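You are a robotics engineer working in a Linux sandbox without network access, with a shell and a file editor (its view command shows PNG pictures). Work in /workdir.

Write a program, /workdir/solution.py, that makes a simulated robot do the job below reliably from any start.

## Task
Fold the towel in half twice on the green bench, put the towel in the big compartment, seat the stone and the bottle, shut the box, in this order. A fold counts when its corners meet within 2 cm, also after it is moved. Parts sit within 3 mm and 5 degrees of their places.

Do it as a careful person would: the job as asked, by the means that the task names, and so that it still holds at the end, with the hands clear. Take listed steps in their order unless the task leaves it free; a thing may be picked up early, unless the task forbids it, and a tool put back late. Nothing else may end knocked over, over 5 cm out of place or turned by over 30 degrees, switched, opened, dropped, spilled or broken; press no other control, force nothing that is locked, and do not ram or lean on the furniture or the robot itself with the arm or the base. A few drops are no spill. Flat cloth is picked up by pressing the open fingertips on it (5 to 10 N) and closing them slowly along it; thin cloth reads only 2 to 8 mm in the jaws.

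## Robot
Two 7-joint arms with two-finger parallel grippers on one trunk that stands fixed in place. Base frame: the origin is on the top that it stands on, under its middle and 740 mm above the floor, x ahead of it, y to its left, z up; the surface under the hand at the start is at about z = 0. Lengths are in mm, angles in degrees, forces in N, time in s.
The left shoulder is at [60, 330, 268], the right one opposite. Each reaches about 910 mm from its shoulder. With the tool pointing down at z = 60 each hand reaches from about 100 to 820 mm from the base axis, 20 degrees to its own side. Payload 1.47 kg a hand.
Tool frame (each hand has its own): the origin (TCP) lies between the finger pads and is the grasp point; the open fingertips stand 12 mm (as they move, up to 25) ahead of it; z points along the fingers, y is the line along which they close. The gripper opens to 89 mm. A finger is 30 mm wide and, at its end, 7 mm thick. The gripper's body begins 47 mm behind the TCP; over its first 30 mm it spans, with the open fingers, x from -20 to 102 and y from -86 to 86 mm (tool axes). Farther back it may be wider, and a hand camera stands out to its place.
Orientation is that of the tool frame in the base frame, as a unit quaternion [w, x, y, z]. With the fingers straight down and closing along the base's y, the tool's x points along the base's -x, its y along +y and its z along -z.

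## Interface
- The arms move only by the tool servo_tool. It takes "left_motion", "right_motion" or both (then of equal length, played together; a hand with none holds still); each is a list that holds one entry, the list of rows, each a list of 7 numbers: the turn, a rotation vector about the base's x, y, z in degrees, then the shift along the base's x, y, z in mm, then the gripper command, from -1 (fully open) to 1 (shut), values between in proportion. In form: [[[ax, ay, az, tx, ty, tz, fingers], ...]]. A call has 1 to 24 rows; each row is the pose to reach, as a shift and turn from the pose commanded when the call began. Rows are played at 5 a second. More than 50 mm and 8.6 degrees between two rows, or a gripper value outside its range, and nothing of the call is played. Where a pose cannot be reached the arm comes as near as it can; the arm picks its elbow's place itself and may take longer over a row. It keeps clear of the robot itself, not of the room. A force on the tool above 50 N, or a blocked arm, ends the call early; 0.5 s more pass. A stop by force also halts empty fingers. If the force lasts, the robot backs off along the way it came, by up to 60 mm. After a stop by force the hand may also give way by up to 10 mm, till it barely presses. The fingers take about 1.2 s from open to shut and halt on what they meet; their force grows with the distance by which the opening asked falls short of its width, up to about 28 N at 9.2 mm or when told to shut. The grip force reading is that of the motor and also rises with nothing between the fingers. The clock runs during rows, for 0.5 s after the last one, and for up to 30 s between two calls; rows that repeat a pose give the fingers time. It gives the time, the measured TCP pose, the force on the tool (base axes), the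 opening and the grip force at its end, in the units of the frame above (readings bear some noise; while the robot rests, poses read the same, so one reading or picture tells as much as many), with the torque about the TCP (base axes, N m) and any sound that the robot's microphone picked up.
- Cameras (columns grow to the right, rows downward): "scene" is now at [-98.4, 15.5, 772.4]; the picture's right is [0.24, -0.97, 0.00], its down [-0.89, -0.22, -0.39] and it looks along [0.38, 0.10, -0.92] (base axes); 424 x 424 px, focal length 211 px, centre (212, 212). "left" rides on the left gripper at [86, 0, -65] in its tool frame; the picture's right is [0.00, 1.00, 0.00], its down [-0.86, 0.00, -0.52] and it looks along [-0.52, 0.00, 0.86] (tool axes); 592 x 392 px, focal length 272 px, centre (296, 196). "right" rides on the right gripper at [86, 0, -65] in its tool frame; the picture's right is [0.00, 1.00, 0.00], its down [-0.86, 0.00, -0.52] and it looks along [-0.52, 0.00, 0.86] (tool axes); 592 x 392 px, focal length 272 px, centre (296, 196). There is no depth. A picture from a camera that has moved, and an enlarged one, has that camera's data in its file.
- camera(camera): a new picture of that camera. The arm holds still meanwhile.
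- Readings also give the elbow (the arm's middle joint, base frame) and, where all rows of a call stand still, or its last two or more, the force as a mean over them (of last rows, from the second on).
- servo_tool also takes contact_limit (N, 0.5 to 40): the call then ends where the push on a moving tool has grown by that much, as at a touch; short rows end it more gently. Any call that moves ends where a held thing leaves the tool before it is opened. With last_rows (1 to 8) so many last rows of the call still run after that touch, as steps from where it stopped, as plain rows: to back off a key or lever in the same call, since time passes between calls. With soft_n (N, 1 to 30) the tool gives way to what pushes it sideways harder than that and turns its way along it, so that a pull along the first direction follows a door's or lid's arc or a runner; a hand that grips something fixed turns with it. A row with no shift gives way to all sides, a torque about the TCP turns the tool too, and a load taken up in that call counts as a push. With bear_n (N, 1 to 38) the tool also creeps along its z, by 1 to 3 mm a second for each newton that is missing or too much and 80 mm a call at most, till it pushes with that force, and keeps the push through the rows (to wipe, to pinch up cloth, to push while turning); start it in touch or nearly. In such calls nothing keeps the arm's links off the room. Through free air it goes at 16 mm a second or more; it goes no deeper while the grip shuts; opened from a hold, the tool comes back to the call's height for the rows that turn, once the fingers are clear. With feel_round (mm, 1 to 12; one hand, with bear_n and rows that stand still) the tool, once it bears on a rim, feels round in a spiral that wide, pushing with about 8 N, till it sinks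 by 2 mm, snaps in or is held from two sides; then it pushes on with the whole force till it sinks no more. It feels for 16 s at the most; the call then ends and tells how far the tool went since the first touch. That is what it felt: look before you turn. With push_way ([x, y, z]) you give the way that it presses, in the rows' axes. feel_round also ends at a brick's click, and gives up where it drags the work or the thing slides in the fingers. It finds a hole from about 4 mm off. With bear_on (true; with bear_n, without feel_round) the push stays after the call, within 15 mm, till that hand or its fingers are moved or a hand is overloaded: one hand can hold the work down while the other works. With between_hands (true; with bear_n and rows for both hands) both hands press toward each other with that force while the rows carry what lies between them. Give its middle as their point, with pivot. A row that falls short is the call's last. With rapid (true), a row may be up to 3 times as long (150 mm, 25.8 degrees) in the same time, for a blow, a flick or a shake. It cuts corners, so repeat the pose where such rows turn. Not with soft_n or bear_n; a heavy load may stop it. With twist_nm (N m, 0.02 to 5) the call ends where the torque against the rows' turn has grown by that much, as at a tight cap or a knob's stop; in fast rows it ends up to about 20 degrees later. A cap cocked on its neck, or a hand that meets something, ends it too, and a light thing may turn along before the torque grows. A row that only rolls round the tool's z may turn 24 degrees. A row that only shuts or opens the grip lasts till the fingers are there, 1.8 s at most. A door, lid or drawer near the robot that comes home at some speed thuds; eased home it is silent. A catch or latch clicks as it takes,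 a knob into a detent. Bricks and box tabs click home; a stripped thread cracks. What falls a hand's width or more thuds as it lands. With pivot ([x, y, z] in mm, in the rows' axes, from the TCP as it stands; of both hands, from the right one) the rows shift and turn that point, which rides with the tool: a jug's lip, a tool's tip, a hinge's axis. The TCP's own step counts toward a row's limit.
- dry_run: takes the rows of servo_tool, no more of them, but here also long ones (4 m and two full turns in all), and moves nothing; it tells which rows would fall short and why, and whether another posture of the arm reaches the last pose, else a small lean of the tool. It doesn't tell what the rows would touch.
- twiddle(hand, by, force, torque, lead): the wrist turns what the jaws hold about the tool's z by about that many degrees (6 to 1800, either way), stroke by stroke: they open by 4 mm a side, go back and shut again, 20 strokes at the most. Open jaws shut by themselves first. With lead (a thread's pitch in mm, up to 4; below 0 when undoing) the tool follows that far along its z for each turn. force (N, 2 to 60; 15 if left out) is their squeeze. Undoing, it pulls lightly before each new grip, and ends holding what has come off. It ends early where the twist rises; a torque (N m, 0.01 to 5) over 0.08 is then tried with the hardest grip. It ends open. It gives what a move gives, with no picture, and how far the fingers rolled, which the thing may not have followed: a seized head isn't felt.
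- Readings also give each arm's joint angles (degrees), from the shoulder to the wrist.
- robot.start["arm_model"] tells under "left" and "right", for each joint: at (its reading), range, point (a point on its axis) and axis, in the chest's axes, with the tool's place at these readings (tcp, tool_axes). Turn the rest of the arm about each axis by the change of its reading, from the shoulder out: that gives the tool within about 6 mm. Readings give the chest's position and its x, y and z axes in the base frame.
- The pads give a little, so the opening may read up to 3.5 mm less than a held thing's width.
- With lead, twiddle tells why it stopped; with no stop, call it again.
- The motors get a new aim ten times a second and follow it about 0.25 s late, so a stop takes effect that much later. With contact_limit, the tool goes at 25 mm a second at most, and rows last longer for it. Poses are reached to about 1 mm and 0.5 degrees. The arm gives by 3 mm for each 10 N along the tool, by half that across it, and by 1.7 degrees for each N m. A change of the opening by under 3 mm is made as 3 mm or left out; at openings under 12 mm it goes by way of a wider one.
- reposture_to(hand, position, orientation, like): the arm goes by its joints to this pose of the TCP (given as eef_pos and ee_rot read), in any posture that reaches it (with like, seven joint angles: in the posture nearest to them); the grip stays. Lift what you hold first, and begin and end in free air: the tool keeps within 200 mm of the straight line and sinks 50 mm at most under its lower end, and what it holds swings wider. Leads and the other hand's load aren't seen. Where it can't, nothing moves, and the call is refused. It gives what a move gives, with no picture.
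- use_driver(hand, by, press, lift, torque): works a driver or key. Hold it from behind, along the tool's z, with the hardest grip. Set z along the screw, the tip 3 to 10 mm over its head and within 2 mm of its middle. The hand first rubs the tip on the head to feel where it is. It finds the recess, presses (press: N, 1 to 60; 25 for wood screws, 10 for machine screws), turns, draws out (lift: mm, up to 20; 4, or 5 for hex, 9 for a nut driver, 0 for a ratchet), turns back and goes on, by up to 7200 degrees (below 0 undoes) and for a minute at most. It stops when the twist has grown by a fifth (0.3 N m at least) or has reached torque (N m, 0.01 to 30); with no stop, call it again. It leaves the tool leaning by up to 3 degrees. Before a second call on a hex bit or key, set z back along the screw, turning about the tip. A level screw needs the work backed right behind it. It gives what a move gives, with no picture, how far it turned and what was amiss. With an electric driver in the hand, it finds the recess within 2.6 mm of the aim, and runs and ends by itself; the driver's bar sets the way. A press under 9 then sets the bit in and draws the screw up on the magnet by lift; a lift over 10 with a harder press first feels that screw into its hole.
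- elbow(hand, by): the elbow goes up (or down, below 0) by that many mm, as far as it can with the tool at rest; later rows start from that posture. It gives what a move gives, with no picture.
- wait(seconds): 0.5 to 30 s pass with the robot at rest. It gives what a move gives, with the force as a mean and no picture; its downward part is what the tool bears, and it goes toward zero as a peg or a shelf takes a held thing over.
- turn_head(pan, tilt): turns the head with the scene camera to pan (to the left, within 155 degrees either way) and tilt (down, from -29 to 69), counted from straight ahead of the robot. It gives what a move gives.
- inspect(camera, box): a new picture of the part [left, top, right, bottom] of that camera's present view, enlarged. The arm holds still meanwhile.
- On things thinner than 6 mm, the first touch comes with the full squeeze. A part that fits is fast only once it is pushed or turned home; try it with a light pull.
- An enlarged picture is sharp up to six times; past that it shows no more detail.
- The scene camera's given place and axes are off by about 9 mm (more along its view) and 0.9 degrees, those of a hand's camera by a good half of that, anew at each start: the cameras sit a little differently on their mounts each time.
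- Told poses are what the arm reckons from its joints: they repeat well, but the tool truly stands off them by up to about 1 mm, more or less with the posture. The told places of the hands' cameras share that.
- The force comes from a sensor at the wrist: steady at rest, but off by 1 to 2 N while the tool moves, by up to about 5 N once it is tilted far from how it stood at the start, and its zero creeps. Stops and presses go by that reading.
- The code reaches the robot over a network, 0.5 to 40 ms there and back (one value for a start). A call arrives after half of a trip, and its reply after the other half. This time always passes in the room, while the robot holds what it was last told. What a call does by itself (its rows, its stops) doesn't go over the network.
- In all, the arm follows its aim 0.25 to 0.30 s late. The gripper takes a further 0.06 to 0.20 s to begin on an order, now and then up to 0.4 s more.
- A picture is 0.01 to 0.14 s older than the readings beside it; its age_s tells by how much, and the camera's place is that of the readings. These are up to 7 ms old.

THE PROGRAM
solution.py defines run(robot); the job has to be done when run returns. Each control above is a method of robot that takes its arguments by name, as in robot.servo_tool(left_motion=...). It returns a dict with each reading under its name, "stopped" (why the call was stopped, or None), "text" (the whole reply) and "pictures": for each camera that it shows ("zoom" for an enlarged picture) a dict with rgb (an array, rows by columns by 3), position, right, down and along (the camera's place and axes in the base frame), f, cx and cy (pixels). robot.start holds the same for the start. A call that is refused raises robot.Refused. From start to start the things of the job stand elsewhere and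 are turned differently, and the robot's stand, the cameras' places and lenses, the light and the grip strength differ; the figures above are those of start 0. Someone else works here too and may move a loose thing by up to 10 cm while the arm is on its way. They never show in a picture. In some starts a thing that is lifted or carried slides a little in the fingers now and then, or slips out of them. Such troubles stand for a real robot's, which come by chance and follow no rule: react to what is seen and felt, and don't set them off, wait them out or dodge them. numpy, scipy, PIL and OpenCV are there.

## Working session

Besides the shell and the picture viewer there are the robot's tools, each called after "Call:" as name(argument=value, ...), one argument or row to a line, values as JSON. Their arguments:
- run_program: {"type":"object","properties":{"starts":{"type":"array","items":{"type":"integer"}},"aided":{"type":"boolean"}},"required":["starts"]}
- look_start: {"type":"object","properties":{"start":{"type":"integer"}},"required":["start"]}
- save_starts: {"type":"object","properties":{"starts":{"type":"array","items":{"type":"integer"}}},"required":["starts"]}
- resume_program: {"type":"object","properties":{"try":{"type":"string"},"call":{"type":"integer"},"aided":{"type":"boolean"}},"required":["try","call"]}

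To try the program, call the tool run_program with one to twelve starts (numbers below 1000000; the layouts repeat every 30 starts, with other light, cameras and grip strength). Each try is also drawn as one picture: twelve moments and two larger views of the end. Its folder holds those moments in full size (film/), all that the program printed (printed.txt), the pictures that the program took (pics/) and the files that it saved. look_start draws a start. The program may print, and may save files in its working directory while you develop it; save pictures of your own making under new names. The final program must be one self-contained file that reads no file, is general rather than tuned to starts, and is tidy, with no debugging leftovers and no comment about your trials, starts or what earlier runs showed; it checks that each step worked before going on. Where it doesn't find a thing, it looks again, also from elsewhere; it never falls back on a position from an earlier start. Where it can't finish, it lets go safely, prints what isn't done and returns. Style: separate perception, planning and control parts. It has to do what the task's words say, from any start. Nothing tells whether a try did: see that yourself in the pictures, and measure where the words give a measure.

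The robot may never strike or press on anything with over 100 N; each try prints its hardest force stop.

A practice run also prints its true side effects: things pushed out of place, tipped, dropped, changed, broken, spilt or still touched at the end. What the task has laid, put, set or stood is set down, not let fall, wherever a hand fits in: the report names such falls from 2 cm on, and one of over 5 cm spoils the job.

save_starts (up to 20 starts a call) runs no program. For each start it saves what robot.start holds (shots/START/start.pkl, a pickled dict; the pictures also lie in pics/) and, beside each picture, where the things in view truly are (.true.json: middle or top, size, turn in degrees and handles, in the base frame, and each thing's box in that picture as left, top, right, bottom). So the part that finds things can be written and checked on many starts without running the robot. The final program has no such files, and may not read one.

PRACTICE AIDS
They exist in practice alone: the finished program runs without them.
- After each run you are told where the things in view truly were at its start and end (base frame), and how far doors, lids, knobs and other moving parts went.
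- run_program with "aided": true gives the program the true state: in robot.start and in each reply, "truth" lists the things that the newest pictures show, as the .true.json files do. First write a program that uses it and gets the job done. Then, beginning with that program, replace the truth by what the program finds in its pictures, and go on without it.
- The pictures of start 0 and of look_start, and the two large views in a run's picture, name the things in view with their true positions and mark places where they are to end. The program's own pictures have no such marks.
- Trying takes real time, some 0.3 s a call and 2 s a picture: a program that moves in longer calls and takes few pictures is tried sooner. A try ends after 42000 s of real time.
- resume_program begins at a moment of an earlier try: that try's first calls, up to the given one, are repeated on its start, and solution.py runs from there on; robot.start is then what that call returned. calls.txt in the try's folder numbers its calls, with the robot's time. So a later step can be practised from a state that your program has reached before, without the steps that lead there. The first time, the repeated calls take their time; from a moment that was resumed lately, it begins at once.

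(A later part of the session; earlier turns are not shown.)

View /workdir/dev/m.png

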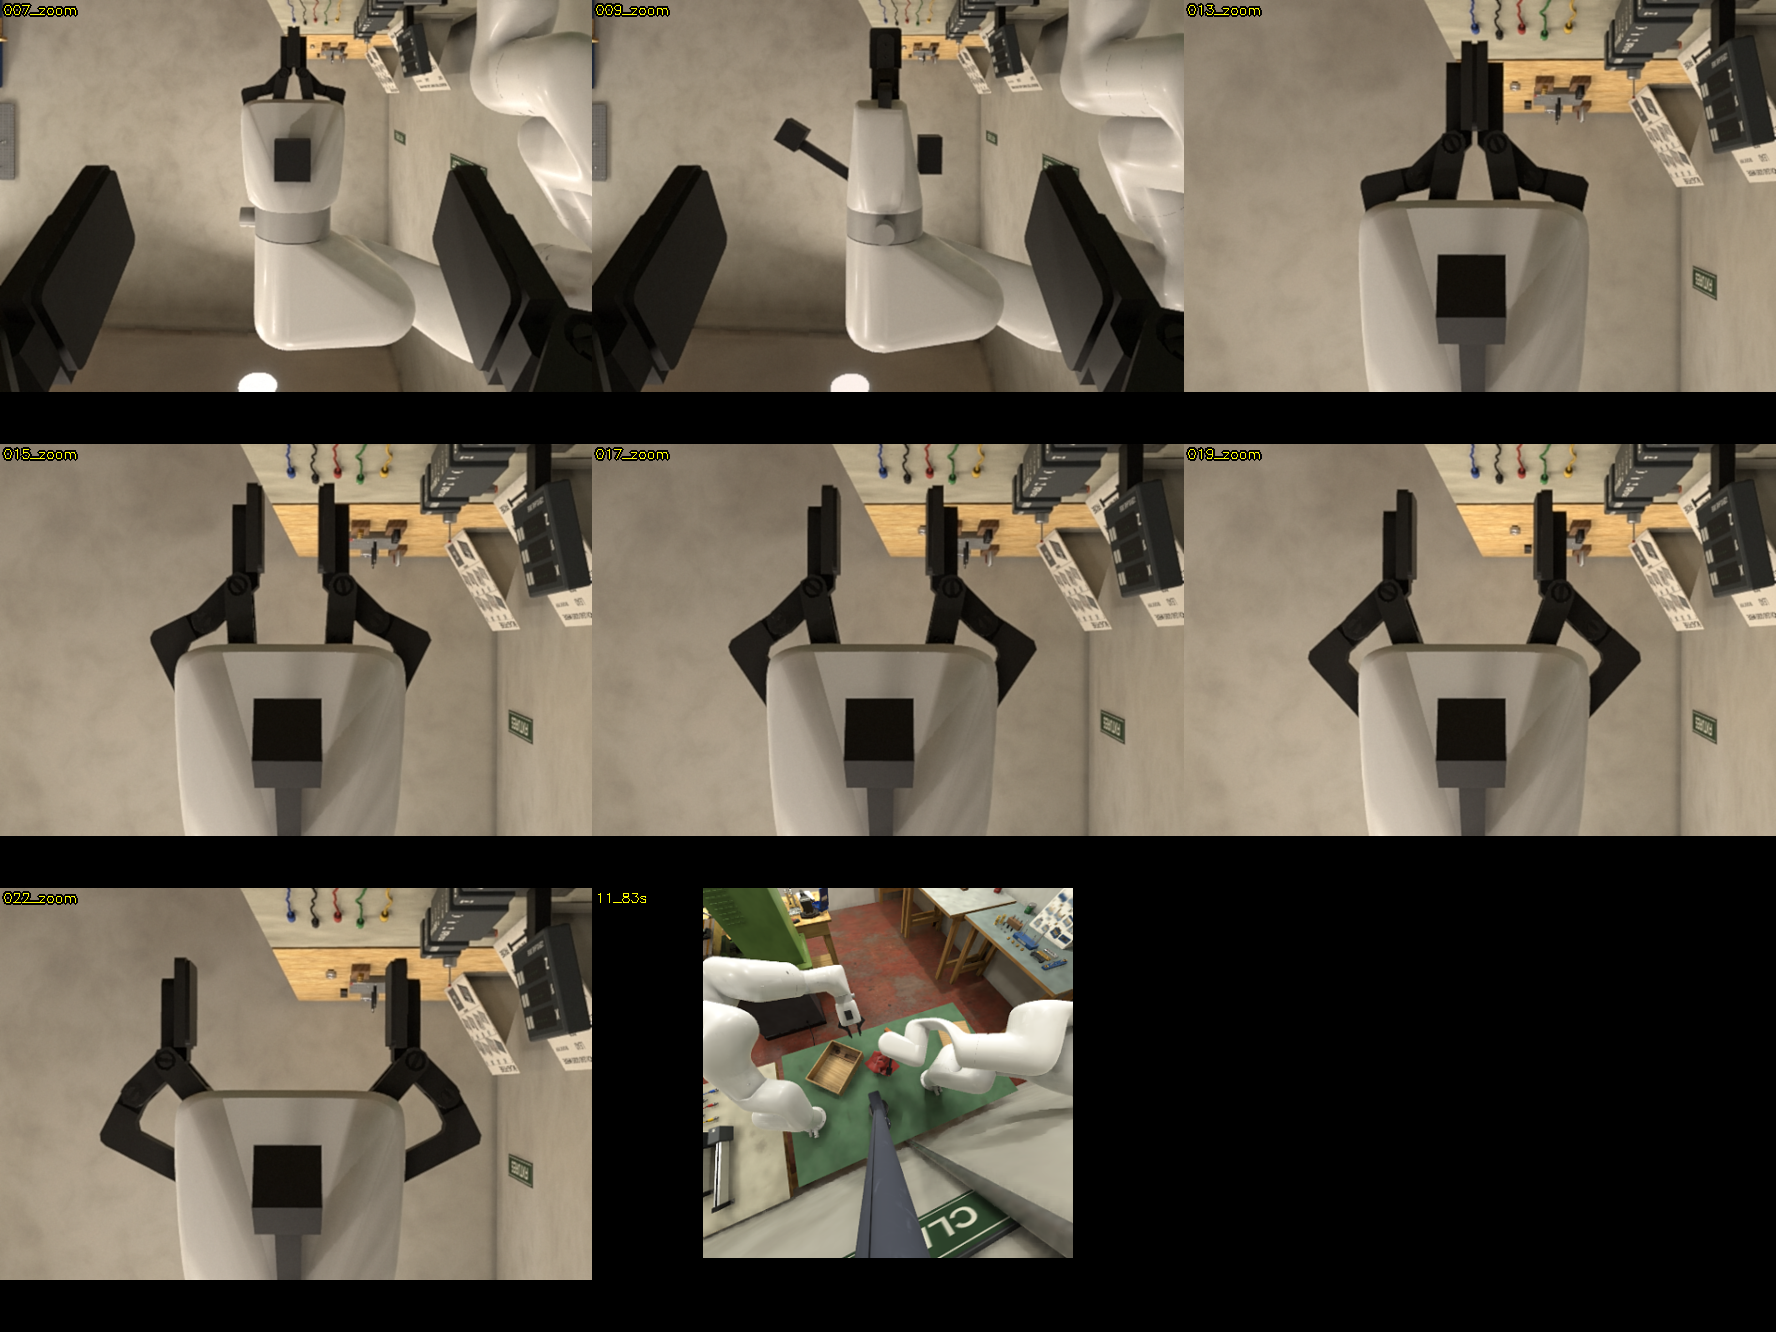

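```bash
cd /workdir; cat >> dev/xlib.py <<'E'
def yaw_cam(d): return np.degrees(np.arctan2(-d[1],-d[0]))%360
def pinch(c,h,xy,yaw,pitch=0,w=50,force=7,n=6,roll=0,lift=0):
    R=down(yaw,pitch,roll); z=R.apply([0,0,1])
    tip=np.array([*xy,0.])
    c.go(h,tip-z*24+[0,0,60],yaw,pitch,roll,w=w,quiet=True)
    c.go(h,tip-z*24+[0,0,7],yaw,pitch,roll,quiet=True)
    c.go(h,tip-z*24+[0,0,-6],contact_limit=3,step=4,quiet=True)
    p,R=c.cmd[h]; g0=c.g[h]
    c.play({h:[(p,R,g0)]*2+[(p,R,g0+(1-g0)*k/n) for k in range(1,n+1)]+[(p,R,1)]*2},bear_n=force)
    if lift: c.go(h,c.cmd[h][0]+[0,0,lift],quiet=True)
def twohand(c,mids,dirs,sep,pitch,g=1,**kw):
    """mids: list of 3d; dirs: list of angle of right->left direction"""
    P={'left':[],'right':[]}
    for m,a,s in zip(mids,dirs,np.broadcast_to(sep,len(mids))):
        u=np.array([np.cos(np.radians(a)),np.sin(np.radians(a)),0])
        P['left'].append((np.array(m)+u*s/2,down(yaw_cam(u),pitch),g))
        P['right'].append((np.array(m)-u*s/2,down(yaw_cam(-u),pitch),g))
    return c.play(P,**kw)
def state(c):
    l,r=c.cmd['left'][0],c.cmd['right'][0]; d=l-r
    return (l+r)/2,np.degrees(np.arctan2(d[1],d[0])),np.linalg.norm(d[:2])
def two_to(c,m,a,sep,pitch,step=35,**kw):
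    m0,a0,s0=state(c); m=np.array(m,float)
    n=int(max(1,np.ceil((np.linalg.norm(m-m0)+abs(np.radians(a-a0))*sep/2+abs(sep-s0)/2)/step),np.ceil(abs(a-a0)/7)))
    u=np.arange(1,n+1)/n
    return twohand(c,[m0+(m-m0)*k for k in u],a0+(a-a0)*u,s0+(sep-s0)*u,pitch,**kw)
E
cat > solution.py <<'E'
import sys; sys.path.insert(0,'/workdir/dev')
from xlib import *
def run(robot):
    c=C(robot)
    robot.turn_head(pan=10,tilt=60)
    A=np.array([236,231.]); e=np.array([.67,-.74]); n=np.array([-.74,-.67])
    c.go('left',[330,400,250],300,quiet=True)
    c.go('right',[400,0,250],130,quiet=True)
    pinch(c,'left',A+15*e+20*n,yaw_cam(-e),-12,lift=2)
    c.pic('left')
    pinch(c,'right',A+100*e+20*n,yaw_cam(e),-12,lift=2)
    c.pic('right'); c.towel()
    m,a,s=state(c); print(m,a,s)
    two_to(c,[*m[:2],200],a,s,-12)
    two_to(c,[470,110,420],90,s,-12)
    robot.wait(seconds=0.5)
    c.pic('scene',[110,60,320,270]); c.towel()
    two_to(c,[470,110,370],90,s,-12)
    two_to(c,[180,110,40],90,s,-12)
    c.pic('scene',[130,130,310,310]); c.towel()
    c.grip('right',40,quiet=True); c.grip('left',40,quiet=True)
    c.both([200,300,200],[300,-100,250],quiet=True)
    c.pic('scene',[130,130,310,310]); c.towel()
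E
```

```text
(no output)
```

Call:
run_program(
  starts=[0],
  aided=true,
)

```text
start 0: the program crashed; ended at 17 s after 8 calls; force stops 0; side effects: none; picture: runs/008_start0/film.png
truly, at the start (base frame, mm): towel middle [200.0, 112.0, 16.0], its own corners [[180.0, 106.0, 1.0], [164.0, 37.0, 12.0], [151.0, 84.0, 24.0], [236.0, 231.0, 1.0]], 26% lying open; green bench top [274.0, 112.0, 0.0], turned -90.0 degrees; big compartment top [255.0, -162.0, 6.0], turned -37.0 degrees; cleaning kit box middle [273.0, -138.0, 31.0], turned -37.0 degrees; oilstone middle [38.0, 120.0, 13.0], turned 157.0 degrees; dropper bottle middle [71.0, 542.0, 23.0], turned 163.0 degrees; kit box lid middle [284.0, 424.0, 20.0], turned -29.0 degrees
truly, at the end (base frame, mm): towel middle [200.0, 112.0, 16.0], its own corners [[180.0, 106.0, 1.0], [164.0, 37.0, 12.0], [151.0, 84.0, 24.0], [236.0, 231.0, 1.0]], 26% lying open; green bench top [274.0, 112.0, 0.0], turned -90.0 degrees; big compartment top [255.0, -162.0, 6.0], turned -37.0 degrees; cleaning kit box middle [273.0, -138.0, 31.0], turned -37.0 degrees; oilstone middle [38.0, 120.0, 13.0], turned 157.0 degrees; dropper bottle middle [71.0, 542.0, 23.0], turned 163.0 degrees; kit box lid middle [284.0, 424.0, 20.0], turned -29.0 degrees
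Traceback (most recent call last):
  File "solution.py", line 9, in run
    pinch(c,'left',A+15*e+20*n,yaw_cam(-e),-12,lift=2)
    ~~~~~^^^^^^^^^^^^^^^^^^^^^^^^^^^^^^^^^^^^^^^^^^^^^
  File "/workdir/dev/xlib.py", line 87, in pinch
    c.go(h,tip-z*24+[0,0,-6],contact_limit=3,step=4,quiet=True)
    ~~~~^^^^^^^^^^^^^^^^^^^^^^^^^^^^^^^^^^^^^^^^^^^^^^^^^^^^^^^
  File "/workdir/dev/xlib.py", line 54, in go
    return s.play({h:s.path(h,p,yaw,pitch,roll,step)},**kw)
           ~~~~~~^^^^^^^^^^^^^^^^^^^^^^^^^^^^^^^^^^^^^^^^^^
  File "/workdir/dev/xlib.py", line 39, in play
    s.last=s.r.servo_tool(**args,**kw)
           ~~~~~~~~~~~~~~^^^^^^^^^^^^^
Refused: row 1 steps farther than a row can; nothing moved
```

```bash
cd /workdir; cat runs/008_start0/calls.txt; cat runs/008_start0/printed.txt | head -5; sed -n 18,50p dev/xlib.py
```

```text
1 1.1 s turn_head
2 4.5 s servo_tool
3 9.3 s servo_tool
4 11.5 s servo_tool
5 14.9 s servo_tool
6 16.5 s servo_tool
7 17.5 s servo_tool
Traceback (most recent call last):
```

View /workdir/runs/008_start0/film.png

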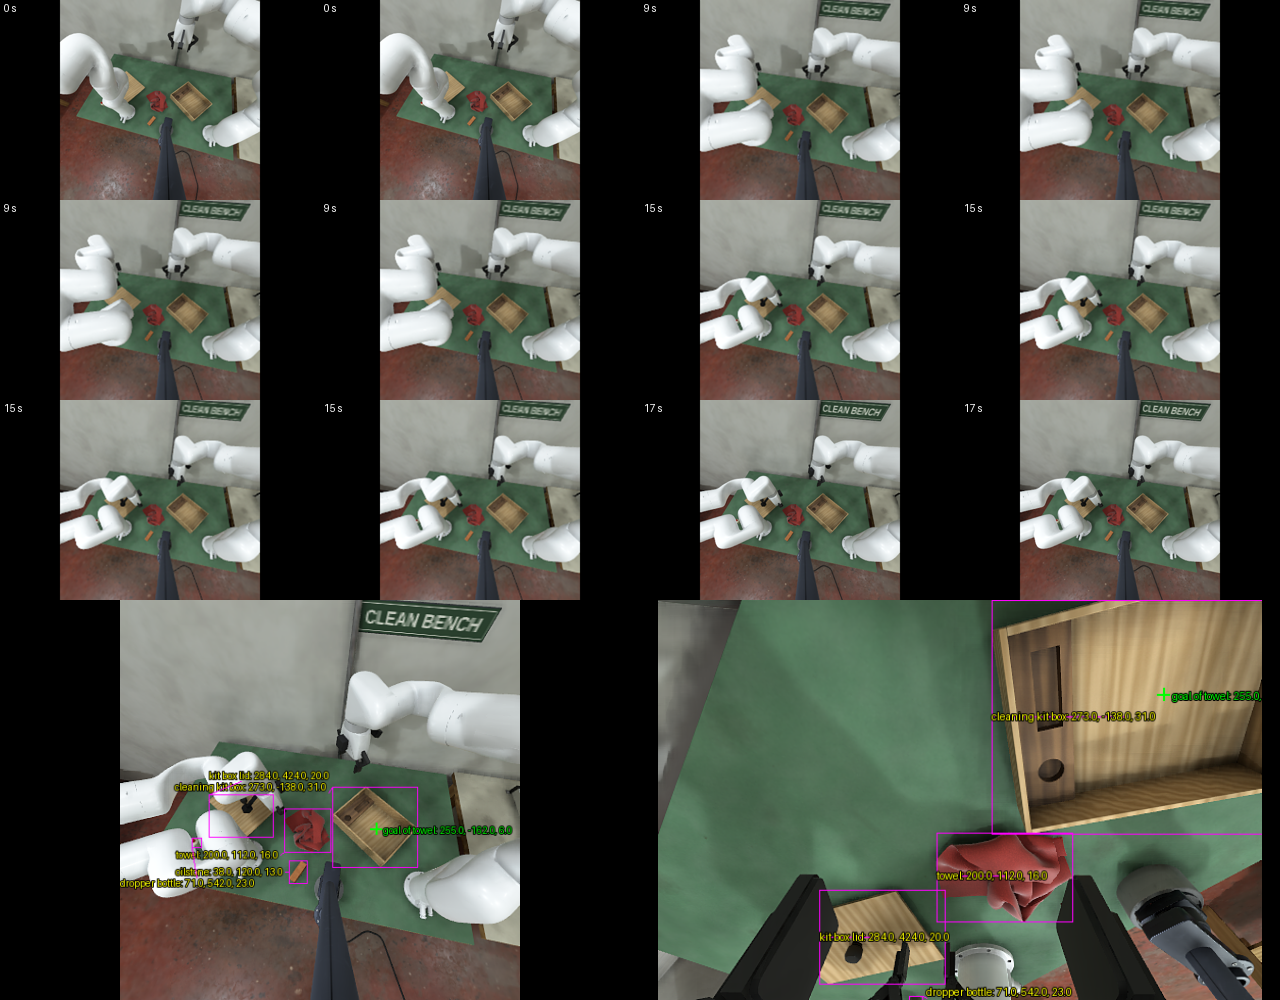

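```bash
cd /workdir; sed -i "s/            if s.last\['stopped'\]: break/            if s.last['stopped'] or 'out of reach' in s.last['text']: print('!!',s.extra()); break/" dev/xlib.py
cat > solution.py <<'E'
import sys; sys.path.insert(0,'/workdir/dev')
from xlib import *
def run(robot):
    c=C(robot); rng=np.random.default_rng(1); log=[]
    def rec(h,path): log.append((h,[(p,R.as_matrix()) for p,R,g in path],j0,c.last[h+'_joint angles'],c.last['text']))
    c.go('left',[200,650,300],200,quiet=True)
    h='right'
    for k in range(36):
        a=np.radians(rng.uniform(-40,60)); r=rng.uniform(270,600)
        p=[min(450,60+r*np.cos(a)),-330+r*np.sin(a),rng.uniform(130,400)]
        yaw=az(h,p)+rng.uniform(40,320)
        j0=c.last[h+'_joint angles']
        path=c.path(h,p,yaw,rng.uniform(-15,30) if k%2 else 0)
        c.play({h:path},quiet=True); rec(h,path)
        print(k,np.array(p),np.array(c.last[h+'_joint angles']),c.last['time'],len(path),c.extra())
        if k%9==8:
            c.last=robot.elbow(hand=h,by=200); print('elbow',np.array(c.last[h+'_joint angles']),c.last[h+'_eef_pos'],c.last['time'],c.extra())
    pickle.dump(log,open('/workdir/dev/iklog.pkl','wb'))
E
```

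```text
(no output)
```

Call:
run_program(
  starts=[0],
)

```text
start 0: the program ran to its end; ended at 137 s after 44 calls; force stops 0; side effects: none; picture: runs/009_start0/film.png
truly, at the start (base frame, mm): towel middle [200.0, 112.0, 16.0], its own corners [[180.0, 106.0, 1.0], [164.0, 37.0, 12.0], [151.0, 84.0, 24.0], [236.0, 231.0, 1.0]], 26% lying open; green bench top [274.0, 112.0, 0.0], turned -90.0 degrees; big compartment top [255.0, -162.0, 6.0], turned -37.0 degrees; cleaning kit box middle [273.0, -138.0, 31.0], turned -37.0 degrees; oilstone middle [38.0, 120.0, 13.0], turned 157.0 degrees; dropper bottle middle [71.0, 542.0, 23.0], turned 163.0 degrees; kit box lid middle [284.0, 424.0, 20.0], turned -29.0 degrees
truly, at the end (base frame, mm): towel middle [200.0, 112.0, 16.0], its own corners [[180.0, 106.0, 1.0], [164.0, 37.0, 12.0], [151.0, 84.0, 24.0], [236.0, 231.0, 1.0]], 26% lying open; green bench top [274.0, 112.0, 0.0], turned -90.0 degrees; big compartment top [255.0, -162.0, 6.0], turned -37.0 degrees; cleaning kit box middle [273.0, -138.0, 31.0], turned -37.0 degrees; oilstone middle [38.0, 120.0, 13.0], turned 157.0 degrees; dropper bottle middle [71.0, 542.0, 23.0], turned 163.0 degrees; kit box lid middle [284.0, 424.0, 20.0], turned -29.0 degrees
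8 116.    3.9  79.7  95.3] 43.0 7 []
11 [428.4   1.3 342.5] [ 15.5   4.9  38.2  95.4 -23.9  84.5 101.2] 44.8 6 []
12 [ 337.4 -435.8  360.9] [ 28.7 -43.8 -30.9 125.1 -20.9  93.9 -76.6] 48.6 16 []
13 [346.8 -15.3 204. ] [-10.5   3.8  63.8 117.6 -12.4  72.5 148.8] 54.4 22 []
14 [450.  -40.9 206.1] [-18.5   7.   56.8 116.   -6.6  59.9  84.5] 56.4 7 []
15 [ 450.  -112.7  390.2] [-22.9  -7.3  51.2  95.2  -1.   89.8  96.8] 58.0 5 []
16 [326.1 -18.7 289.2] [-16.7 -26.5  55.3 120.   21.9  76.7 114.1] 59.7 5 []
17 [450.  -66.6 353.2] [  10.8    3.6   17.    92.4   12.2   90.4 -114.8] 66.8 29 []
elbow [  10.8    3.5   17.    92.5   12.3   90.3 -114.6] [450.3, -67.0, 352.9] 67.6 ['right hand out of reach, approached as far as the arm can: row 1']
18 [ 450.  -469.4  187.2] [-17.7  -7.6  -1.8 132.3  -0.4  55.4 -92.5] 71.0 10 []
19 [ 450.  -631.2  174.4] [-26.7   8.4 -11.6 115.9   2.5  56.7  33.1] 75.4 19 []
20 [ 347.3 -169.9  237. ] [ -7.2 -33.5  30.8 141.5  17.7  68.8 121.9] 79.0 11 []
21 [ 450.  -427.2  158.6] [ -1.   -8.8 -13.4 138.9  -0.7  48.1 -37. ] 83.8 17 []
22 [450.  -68.8 246.4] [  27.6   -0.7    6.1  114.6    0.1   66.2 -103. ] 88.3 15 []
23 [ 450.  -118.2  222.3] [ 23.9   0.2   5.2 116.4  -1.2  69.4 -11.1] 92.3 13 []
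24 [237.2 -27.9 199.4] [ 28.1 -24.9  29.3 142.9  13.6  59.7 108.3] 95.5 13 []
25 [ 450.  -458.2  318.4] [ -8.5 -13.2  -7.7 115.6  -3.7  78.  107. ] 98.3 11 []
26 [ 450.  -312.1  253.1] [ 15.6 -16.5 -11.7 129.3  -3.6  66.9 -21. ] 102.7 19 []
elbow [ 15.6 -16.5 -11.7 129.3  -3.6  66.9 -20.9] [450.0, -311.8, 253.8] 103.6 ['right hand out of reach, approached as far as the arm can: row 1']
27 [426.9  23.9 228.6] [ 32.2   6.5  12.3 109.5  -1.9  62.5  15.9] 106.6 8 []
28 [ 354.7 -493.6  206.6] [ -7.4 -26.5 -19.8 144.4  -9.8  60.9  60.3] 110.8 14 []
29 [ 450.  -399.6  392.4] [ 43.6 -30.8 -48.4 110.8  -3.5  83.  -68.7] 116.0 19 []
30 [438.2 -56.  377.8] [ 57.8  -1.5 -21.7  93.9  -0.4  87.6 -52.8] 119.0 8 []
31 [ 350.9 -278.5  261.9] [ 27.1 -36.5 -19.2 142.   -2.2  74.3  82.7] 124.4 20 []
32 [ 450.  -232.6  209.7] [ 63.4 -16.8 -46.2 131.9 -13.8  60.8 -64.1] 129.0 20 []
33 [ 371.5 -260.6  390.5] [ 39.3 -30.2 -18.8 116.1  -8.3  93.8  37.5] 132.4 14 []
34 [ 281.1 -111.2  328.1] [ 38.5 -33.2   4.7 130.6   2.4  82.3  84.8] 134.0 5 []
35 [ 406.5 -334.5  357.1] [ 28.3 -45.7 -11.8 140.3 -32.7  68.1  58. ] 135.8 6 []
elbow [ 28.3 -45.7 -11.7 140.5 -32.8  68.   58.1] [406.5, -334.4, 357.5] 136.7 ['right hand out of reach, approached as far as the arm can: row 1']
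```

```bash
cd /workdir; head -14 runs/009_start0/printed.txt; cat > dev/iktest.py <<'E'
import numpy as np,pickle,sys
from scipy.spatial.transform import Rotation as Rot
np.set_printoptions(precision=1,suppress=True,linewidth=200)
def Rz(a): c,s=np.cos(a),np.sin(a); return np.array([[c,-s,0],[s,c,0],[0,0,1]])
def Ry(a): c,s=np.cos(a),np.sin(a); return np.array([[c,0,s],[0,1,0],[-s,0,c]])
OFF=np.array([[0,0,0],[0,0,0],[52.5,0,293],[-77.5,0,342.5],[0,0,0],[-76,0,97],[0,0,150.]])
def fk(q,S):
    R=np.eye(3);p=np.array(S,float);P=[];A=[]
    for i in range(7):
        P.append(p);A.append(R[:,2 if i%2==0 else 1])
        R=R@(Rz if i%2==0 else Ry)(q[i]); p=p+R@OFF[i]
    return p,R@Rz(np.pi),np.array(P),np.array(A)
S=[60,-330,268]
log=pickle.load(open('dev/iklog.pkl','rb'))
def emu(q,path,W=np.ones(7),k=0,q0=None,sub=2):
    q=q.copy()
    p0,R0,_,_=fk(q,S)
    for p1,R1 in path:
      rv=Rot.from_matrix(R1@R0.T).as_rotvec()
      for u in np.arange(1,sub+1)/sub:
        pt=p0+(p1-p0)*u; Rt=Rot.from_rotvec(rv*u).as_matrix()@R0
        for it in range(2):
            p,R,P,A=fk(q,S)
            J=np.vstack([np.cross(A,p-P).T/1000,A.T]); e=np.r_[(pt-p)/1000,Rot.from_matrix(Rt@R.T).as_rotvec()]
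            Jp=(W[:,None]*J.T)@np.linalg.inv(J@(W[:,None]*J.T)+1e-6*np.eye(6))
            q=q+Jp@e
            if k and it==0: q=q+(np.eye(7)-Jp@J)@(k*(q0-q))
      p0,R0=p1,R1
    return q
def swivel(q):
    p,R,P,A=fk(q,S); w=P[4]-P[0]; w/=np.linalg.norm(w); e=P[3]-P[0]; n=np.cross([0,0,1],w); n/=np.linalg.norm(n); u=np.cross(w,n)
    return np.degrees(np.arctan2(e@n,e@u))
if __name__=='__main__':
  for h,path,j0,j1,txt in log:
    q0,q1=np.radians(j0),np.radians(j1)
    p,R,P,A=fk(q1,S)
    q=emu(q0,path)
    print(p-path[-1][0],np.degrees(q-q1),np.array([swivel(q0),swivel(q1),swivel(q)]),len(path))
E
python3 dev/iktest.py
```

```text
0 [ 450.  -216.8  168.9] [  22.3   -7.9   -6.   135.8   -1.2   51.9 -124.7] 6.8 7 []
1 [ 450.  -392.8  353.5] [-11.6 -23.2   3.9 121.3  -2.7  73.2  27.6] 12.6 23 []
2 [ 450.  -643.9  275.3] [-28.1   4.5 -11.4 103.9   1.2  71.5  46.6] 14.6 7 []
3 [348.2 -97.9 252.4] [  1.  -24.1  34.5 132.2  11.   68.8  92.6] 18.6 13 []
4 [ 395.8 -449.9  332.6] [-17.3 -23.9  -1.9 123.   -0.5  80.8  62.2] 21.8 9 []
5 [ 450.  -242.1  389.6] [ 19.9 -17.5 -10.  109.3   5.5  84.3 -66. ] 26.4 20 []
6 [ 375.6 -398.9  391.9] [ -3.  -28.8  -6.5 116.8  -3.   91.6  -0.7] 29.2 11 []
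7 [ 450.  -556.4  339.7] [  0.1 -25.8 -31.  128.3   1.   52.1 -32.7] 30.8 5 []
8 [ 419.4 -591.5  254. ] [-27.7  -5.7  -8.  118.9  -0.7  66.9 123.3] 35.6 21 []
elbow [-27.7  -5.7  -8.  118.9  -0.7  66.9 123.2] [419.5, -590.8, 254.1] 36.5 ['right hand out of reach, approached as far as the arm can: row 1']
9 [ 450.  -104.6  290.1] [  8.9 -12.   28.8 121.7 -18.2  63.5  82.1] 41.1 16 []
10 [ 450.  -246.7  333.3] [ -3.1 -16.2  12.8 116.    3.9  79.7  95.3] 43.0 7 []
11 [428.4   1.3 342.5] [ 15.5   4.9  38.2  95.4 -23.9  84.5 101.2] 44.8 6 []
12 [ 337.4 -435.8  360.9] [ 28.7 -43.8 -30.9 125.1 -20.9  93.9 -76.6] 48.6 16 []
[ 0.4 -0.3  0.2] [ 1.1  0.1 -1.  -0.1 -0.   0.2  0. ] [-1.7 -0.9 -1. ] 7
[ 0.5 -0.1  0.5] [ 0.1 -0.1  0.   0.2 -0.2 -0.1 -0.2] [-0.9  2.3  2.3] 23
[-0.2 -1.2 -0. ] [-0.3  0.   0.5 -0.1 -0.3  0.2  0.4] [2.3 1.  1. ] 7
[ 1.  -0.7 -0.9] [-0.1 -0.2  0.2 -0.1  0.2  0.2  0. ] [ 1.  17.  17.2] 13
[-0.   1.  -0.1] [ 0.2  0.1 -0.2 -0.1 -0.3  0.1  0.1] [17.  -1.2 -1.2] 9
[ 0.4  0.2 -0.6] [ 0.6 -0.3 -0.5  0.2 -0.2 -0.2  0.4] [-1.2 -4.6 -4.9] 20
[ 0.2  0.5 -0.3] [ 0.3  0.2 -0.2 -0.3 -0.2  0.3 -0.2] [-4.6 -5.7 -5.8] 11
[ 0.1  0.8 -1. ] [-1.3  0.   1.   0.2  0.6 -0.5 -0.7] [ -5.7 -17.6 -17.1] 5
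[ 0.1  0.8 -0.5] [ 0.2 -0.1 -0.2  0.  -0.2 -0.1 -0. ] [-17.6  -0.9  -1. ] 21
[ 0.7 -0.1 -0.1] [ 0.4  0.2 -0.2 -0.2 -0.   0.4  0. ] [-0.9  7.   6.9] 16
[-0.2 -0.2 -0.8] [ 0.1  0.2  0.1 -0.3 -0.3  0.3  0. ] [7.  4.9 4.9] 7
[ 0.8 -0.3 -0.8] [-0.3 -0.1  0.4  0.1 -0.1 -0.   0.1] [ 4.9 -3.8 -3.7] 6
[ 0.3 -0.  -0.5] [-0.4  0.3  0.2 -0.2  0.3  0.1 -0.2] [ -3.8 -39.3 -38.9] 16
[ 0.6  0.1 -0.2] [-1.4  0.2  1.4 -0.1 -0.   0.2  0.2] [-39.3  -3.8  -4.1] 22
[ 0.5 -0.6  0.1] [-1.3  0.8  1.7 -0.5 -1.1  0.7  1. ] [-3.8 -6.4 -7.3] 7
[ 0.2 -0.3  0.2] [-2.   0.2  2.  -0.4  0.   0.5  0. ] [-6.4  8.   7.9] 5
[ 0.7 -0.5 -0.4] [ 2.   1.3 -1.3 -0.  -1.1 -0.3  1. ] [ 8.  27.9 26.1] 5
[ 0.3 -0.4 -1. ] [-2.  -0.1  2.   0.   0.1 -0.1  0.1] [27.9 -1.3 -1.5] 29
[ 0.6  0.4 -0.2] [ 1.7 -0.2 -1.8  0.2 -0.2 -0.1  0.2] [-1.3 -0.3 -0.5] 10
[ 0.6 -0.3 -0.1] [-1.3 -0.3  1.3  0.4 -0.3 -0.3  0.1] [-0.3  1.8  1.5] 19
[ 0.6 -1.3  0.1] [ 2.   0.8 -1.4 -0.2 -1.2 -0.1  1.4] [ 1.8 21.7 20.3] 11
[ 0.4  0.4 -0.5] [ 0.3 -0.2 -0.2  0.1 -0.4 -0.1  0.2] [21.7 -2.2 -2.3] 17
[ 0.  -0.7  0.1] [ 0.5 -0.  -0.4  0.  -0.  -0.1  0.1] [-2.2  0.1  0.1] 15
[0.3 0.5 0.9] [ 0.7 -0.  -0.6  0.2 -0.1 -0.1  0. ] [ 0.1 -0.  -0. ] 13
[-0.2 -0.5  0.1] [-1.3  0.   1.1 -0.2  0.6  0.2 -0.8] [-0.  14.2 14.7] 13
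[-0.5 -0.3  0.6] [ 0.9  0.1 -0.8 -0.  -0.2 -0.   0.2] [14.2 -2.3 -2.6] 11
[0.  0.3 0.3] [ 1.4 -0.1 -1.3  0.  -0.4 -0.   0.2] [-2.3 -4.1 -4.6] 19
[ 0.8 -0.8  0.5] [ 1.2  0.1 -1.  -0.1 -0.   0.2 -0. ] [-4.1 -1.5 -1.4] 8
[0.3 0.7 0.2] [-2.6  0.6  2.3 -0.1  1.2 -0.  -0.8] [ -1.5 -10.7  -9.3] 14
[ 0.6 -0.4 -0.5] [-0.1 -0.1  0.1  0.1  0.1  0.   0.1] [-10.7 -34.5 -34.6] 19
[ 0.3 -1.4 -0.3] [ 1.8  0.  -1.6 -0.  -0.2 -0.1  0.2] [-34.5  -0.8  -0.8] 8
[ 0.2  0.1 -0.1] [-1.6  0.2  1.4  0.1  0.6 -0.  -0.8] [ -0.8 -16.4 -15.2] 20
[ 0.5  0.2 -0.3] [ 0.1 -0.4 -0.   0.2 -0.4 -0.1  0.4] [-16.4 -13.9 -14.3] 20
[ 0.1  0.5 -0. ] [-0.1  0.2  0.  -0.2  0.1  0.3 -0.1] [-13.9 -16.8 -16.7] 14
[-0.4 -0.  -0.8] [ 0.3  0.3 -0.3 -0.3 -0.   0.3  0. ] [-16.8   4.2   3.9] 5
[ 0.3 -0.1  0.9] [-0.5 -0.   0.3  0.2  0.2 -0.2 -0. ] [  4.2 -15.8 -15.3] 6
```

```bash
cd /workdir; mkdir -p src; cat > src/a_head.py <<'E'
"""Fold the towel twice, pack the cleaning kit and shut its box.

Lengths are in mm and angles in degrees, in the robot's base frame, unless a name says otherwise.
The file has four parts: perception (pictures to poses), planning (poses to motions),
control (motions to robot calls) and the job, which ties them together step by step.
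"""
import itertools
from dataclasses import dataclass, field, replace

import cv2
import numpy as np
from scipy import ndimage
from scipy.optimize import least_squares
from scipy.spatial.transform import Rotation

HANDS = ("left", "right")
UP = np.array([0.0, 0.0, 1.0])


class Trouble(Exception):
    """A step did not work out; the caller may look again and retry."""


# ======================================================================================
# Geometry shared by all parts
# ======================================================================================

def other(hand):
    return HANDS[hand == "left"]


def unit(vector):
    vector = np.asarray(vector, float)
    return vector / np.maximum(np.linalg.norm(vector, axis=-1, keepdims=True), 1e-9)


def norm(vector):
    return np.linalg.norm(vector, axis=-1)


def heading(vector):
    vector = np.asarray(vector, float)
    return np.degrees(np.arctan2(vector[..., 1], vector[..., 0]))


def direction(angle):
    angle = np.radians(angle)
    return np.stack([np.cos(angle), np.sin(angle)], -1)


def left_of(vector):
    vector = np.asarray(vector, float)
    return np.stack([-vector[..., 1], vector[..., 0]], -1)


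def wrap(angle, period=360.0):
    return (angle + period / 2) % period - period / 2


def at_height(xy, z):
    xy = np.asarray(xy, float)[..., :2]
    return np.concatenate([xy, np.broadcast_to(z, xy.shape[:-1])[..., None]], -1)


def turn(axis, angle):
    """Rotation matrices about the axis 0, 1 or 2, for one angle or an array of angles."""
    angle = np.radians(angle)
    i, j = (axis + 1) % 3, (axis + 2) % 3
    matrix = np.zeros(np.shape(angle) + (3, 3))
    matrix[..., axis, axis] = 1.0
    matrix[..., i, i] = matrix[..., j, j] = np.cos(angle)
    matrix[..., j, i] = np.sin(angle)
    matrix[..., i, j] = -matrix[..., j, i]
    return matrix


def turn_vector(matrix):
    return Rotation.from_matrix(matrix).as_rotvec(degrees=True)


def turn_matrix(vector):
    return Rotation.from_rotvec(vector, degrees=True).as_matrix()


FINGERS_DOWN = np.diag([-1.0, 1.0, -1.0])


def tool_axes(yaw, pitch=0.0, roll=0.0):
    """Fingers down with the camera on the side opposite to `yaw`; a positive pitch leans the wrist that way too."""
    return turn(2, yaw) @ turn(1, pitch) @ turn(0, roll) @ FINGERS_DOWN


@dataclass
class Pose:
    point: np.ndarray
    axes: np.ndarray

    def shifted(self, shift):
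        return Pose(self.point + shift, self.axes)

    def at(self, z):
        return Pose(at_height(self.point, z), self.axes)

    def outward(self, local):
        return self.point + np.asarray(local, float) @ self.axes.T

    def inward(self, points):
        return (np.asarray(points, float) - self.point) @ self.axes

    def angles(self):
        return Rotation.from_matrix(self.axes @ FINGERS_DOWN).as_euler("ZYX", degrees=True)


@dataclass
class Rect:
    """A rectangle on the bench, with its first side along `yaw`."""
    centre: np.ndarray
    yaw: float
    size: tuple
    height: float = 0.0

    def outward(self, local):
        local = np.asarray(local, float)
        along = direction(self.yaw)
        return self.centre + local[..., :1] * along + local[..., 1:2] * left_of(along)

    def inward(self, points):
        along = direction(self.yaw)
        return (np.asarray(points, float)[..., :2] - self.centre) @ np.stack([along, left_of(along)], 1)

    def corners(self):
        return self.outward(np.array([[1, 1], [-1, 1], [-1, -1], [1, -1]]) * np.array(self.size) / 2)

    def distance(self, points):
        """Signed distance from the outline, negative inside."""
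        over = np.abs(self.inward(points)) - np.array(self.size) / 2
        return norm(np.maximum(over, 0)) + np.minimum(over.max(-1), 0)
E
python3 - <<'E'
import sys; sys.path.insert(0,'/workdir/src')
from a_head import *
R=tool_axes(0,20); print(R[:,2], R[:,0])
E
cat > solution.py <<'E'
import sys; sys.path.insert(0,'/workdir/dev')
from xlib import *
def run(robot):
    c=C(robot)
    def rep(h,p,R,like=None):
        q=R.as_quat(); t=time.time(); t0=c.last['time']
        kw={} if like is None else {'like':like}
        try:
            c.last=robot.reposture_to(hand=h,position=p,orientation=[q[3],q[0],q[1],q[2]],**kw); c.sync(h)
            print('rep',h,p,c.last[h+'_eef_pos'],c.last[h+'_joint angles'],round(c.last['time']-t0,1),round(time.time()-t,1),c.extra())
        except robot.Refused as e: print('refused',e)
    rep('left',[100,750,300],down(270),[-85,-15,0,125,0,70,0])
    rep('right',[400,-330,300],down(180),[0,-25,0,125,0,80,0])
    rep('right',[400,-330,300],down(20),[0,-25,0,125,0,80,160])
    rep('right',[400,-330,300],down(340),[0,-25,0,125,0,80,-160])
    rep('right',[400,-330,300],down(340),[40,-25,-40,125,0,80,-160])
    rep('right',[400,0,200],down(180),[45,0,0,110,0,70,45])
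    c.go('right',[350,0,350],180,pitch=-45)
    c.pic('right')
    c.go('right',[150,-600,350],90,pitch=-55)
    c.pic('right')
    c.go('right',[350,-400,300],180)
    for by in (20,-20,-20,50):
        c.last=robot.elbow(hand='right',by=by); print(by,c.last['right_elbow'],c.last['right_joint angles'],c.last['time'],c.extra())
E
```

```text
[-0.34202014  0.         -0.93969262] [-0.93969262  0.          0.34202014]
```

Call:
run_program(
  starts=[7],
)

```text
start 7: the program ran to its end; ended at 38 s after 15 calls; force stops 0; side effects: none; picture: runs/010_start7/film.png
truly, at the start (base frame, mm): towel middle [245.0, 151.0, 14.0], its own corners [[224.0, 144.0, 1.0], [199.0, 108.0, 24.0], [198.0, 90.0, 19.0], [312.0, 257.0, 1.0]], 29% lying open; green bench top [304.0, 104.0, 0.0], turned -94.0 degrees; big compartment top [284.0, -271.0, 6.0], turned -39.0 degrees; cleaning kit box middle [303.0, -247.0, 31.0], turned -39.0 degrees; oilstone middle [70.0, 151.0, 13.0], turned 37.0 degrees; kit box lid middle [407.0, 464.0, 20.0], turned -141.0 degrees
truly, at the end (base frame, mm): towel middle [245.0, 151.0, 14.0], its own corners [[224.0, 144.0, 1.0], [199.0, 108.0, 24.0], [198.0, 90.0, 19.0], [312.0, 257.0, 1.0]], 29% lying open; green bench top [304.0, 104.0, 0.0], turned -94.0 degrees; big compartment top [284.0, -271.0, 6.0], turned -39.0 degrees; cleaning kit box middle [303.0, -247.0, 31.0], turned -39.0 degrees; oilstone middle [70.0, 151.0, 13.0], turned 37.0 degrees; kit box lid middle [407.0, 464.0, 20.0], turned -141.0 degrees
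rep left [100, 750, 300] [99.6, 750.4, 299.8] [-82.5, -11.2, -2.0, 117.1, -0.4, 73.9, 5.6] 4.3 2.5 []
rep right [400, -330, 300] [400.3, -330.5, 299.5] [-0.9, -27.1, 0.8, 130.9, 0.3, 76.2, -0.3] 3.5 1.8 []
rep right [400, -330, 300] [400.0, -330.1, 300.1] [-6.5, -27.3, 5.3, 130.8, 2.3, 76.4, 157.9] 3.8 2.2 []
rep right [400, -330, 300] [399.9, -330.0, 299.7] [5.6, -27.3, -4.5, 130.9, -2.0, 76.4, -158.1] 6.9 3.6 []
rep right [400, -330, 300] [399.8, -329.8, 300.0] [34.3, -31.2, -26.9, 130.4, -13.8, 78.3, -146.4] 1.3 0.8 []
rep right [400, 0, 200] [399.9, 0.3, 199.7] [41.2, 2.5, 3.0, 118.8, -0.3, 58.8, 44.4] 4.5 2.4 []
t26.1 right want [350.   0. 350.] at [350.0, -0.7, 350.6] [179.7 -44.6  -0.3] F [-0.1, 0.2, 0.2] w 88.7 gf 0.0 stop None real 1.0 []
t29.8 right want [ 150. -600.  350.] at [149.8, -600.7, 350.4] [ 89.8 -55.   -0.2] F [-0.3, 0.0, 0.6] w 88.7 gf 0.0 stop None real 2.0 []
t33.2 right want [ 350. -400.  300.] at [350.7, -399.6, 300.5] [-180.     0.    -0.2] F [0.1, -0.1, 0.3] w 88.7 gf 0.0 stop None real 1.7 []
20 [-74.1, -357.0, 532.0] [5.8, -37.2, -14.6, 136.6, -8.6, 79.8, -4.3] 34.3 []
-20 [-74.9, -423.0, 515.9] [25.6, -42.1, -28.4, 136.0, -18.4, 82.8, 6.3] 35.5 []
-20 [-67.1, -474.8, 494.9] [39.6, -48.2, -36.6, 135.1, -26.1, 87.0, 14.9] 36.5 []
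50 [-75.1, -364.9, 530.9] [8.4, -37.5, -16.4, 136.5, -9.8, 80.1, -3.0] 37.8 []
```

```bash
cd /workdir; cd runs/010_start7/pics; python3 - <<'E'
import cv2,glob,json
fs=sorted(f for f in glob.glob('*right.png') if not f.startswith('000'))
import numpy as np
cv2.imwrite('/workdir/dev/m.png',np.hstack([cv2.resize(cv2.imread(f),None,fx=1.4,fy=1.4) for f in fs]))
for f in fs: print(open(f[:-3]+'json').read())
E
```

```text
{"position": [457.0, -1.8, 336.6], "right": [-0.0066, -1.0, -0.0041], "down": [-0.2454, -0.0024, 0.9694], "along": [-0.9694, 0.0075, -0.2454], "f": 271.7, "cx": 296.0, "cy": 196.0, "age_s": 0.025}
{"position": [148.8, -703.6, 316.7], "right": [-1.0, 0.0051, -0.0004], "down": [-0.0, 0.0677, 0.9977], "along": [0.0051, 0.9977, -0.0677], "f": 271.7, "cx": 296.0, "cy": 196.0, "age_s": 0.051}
```

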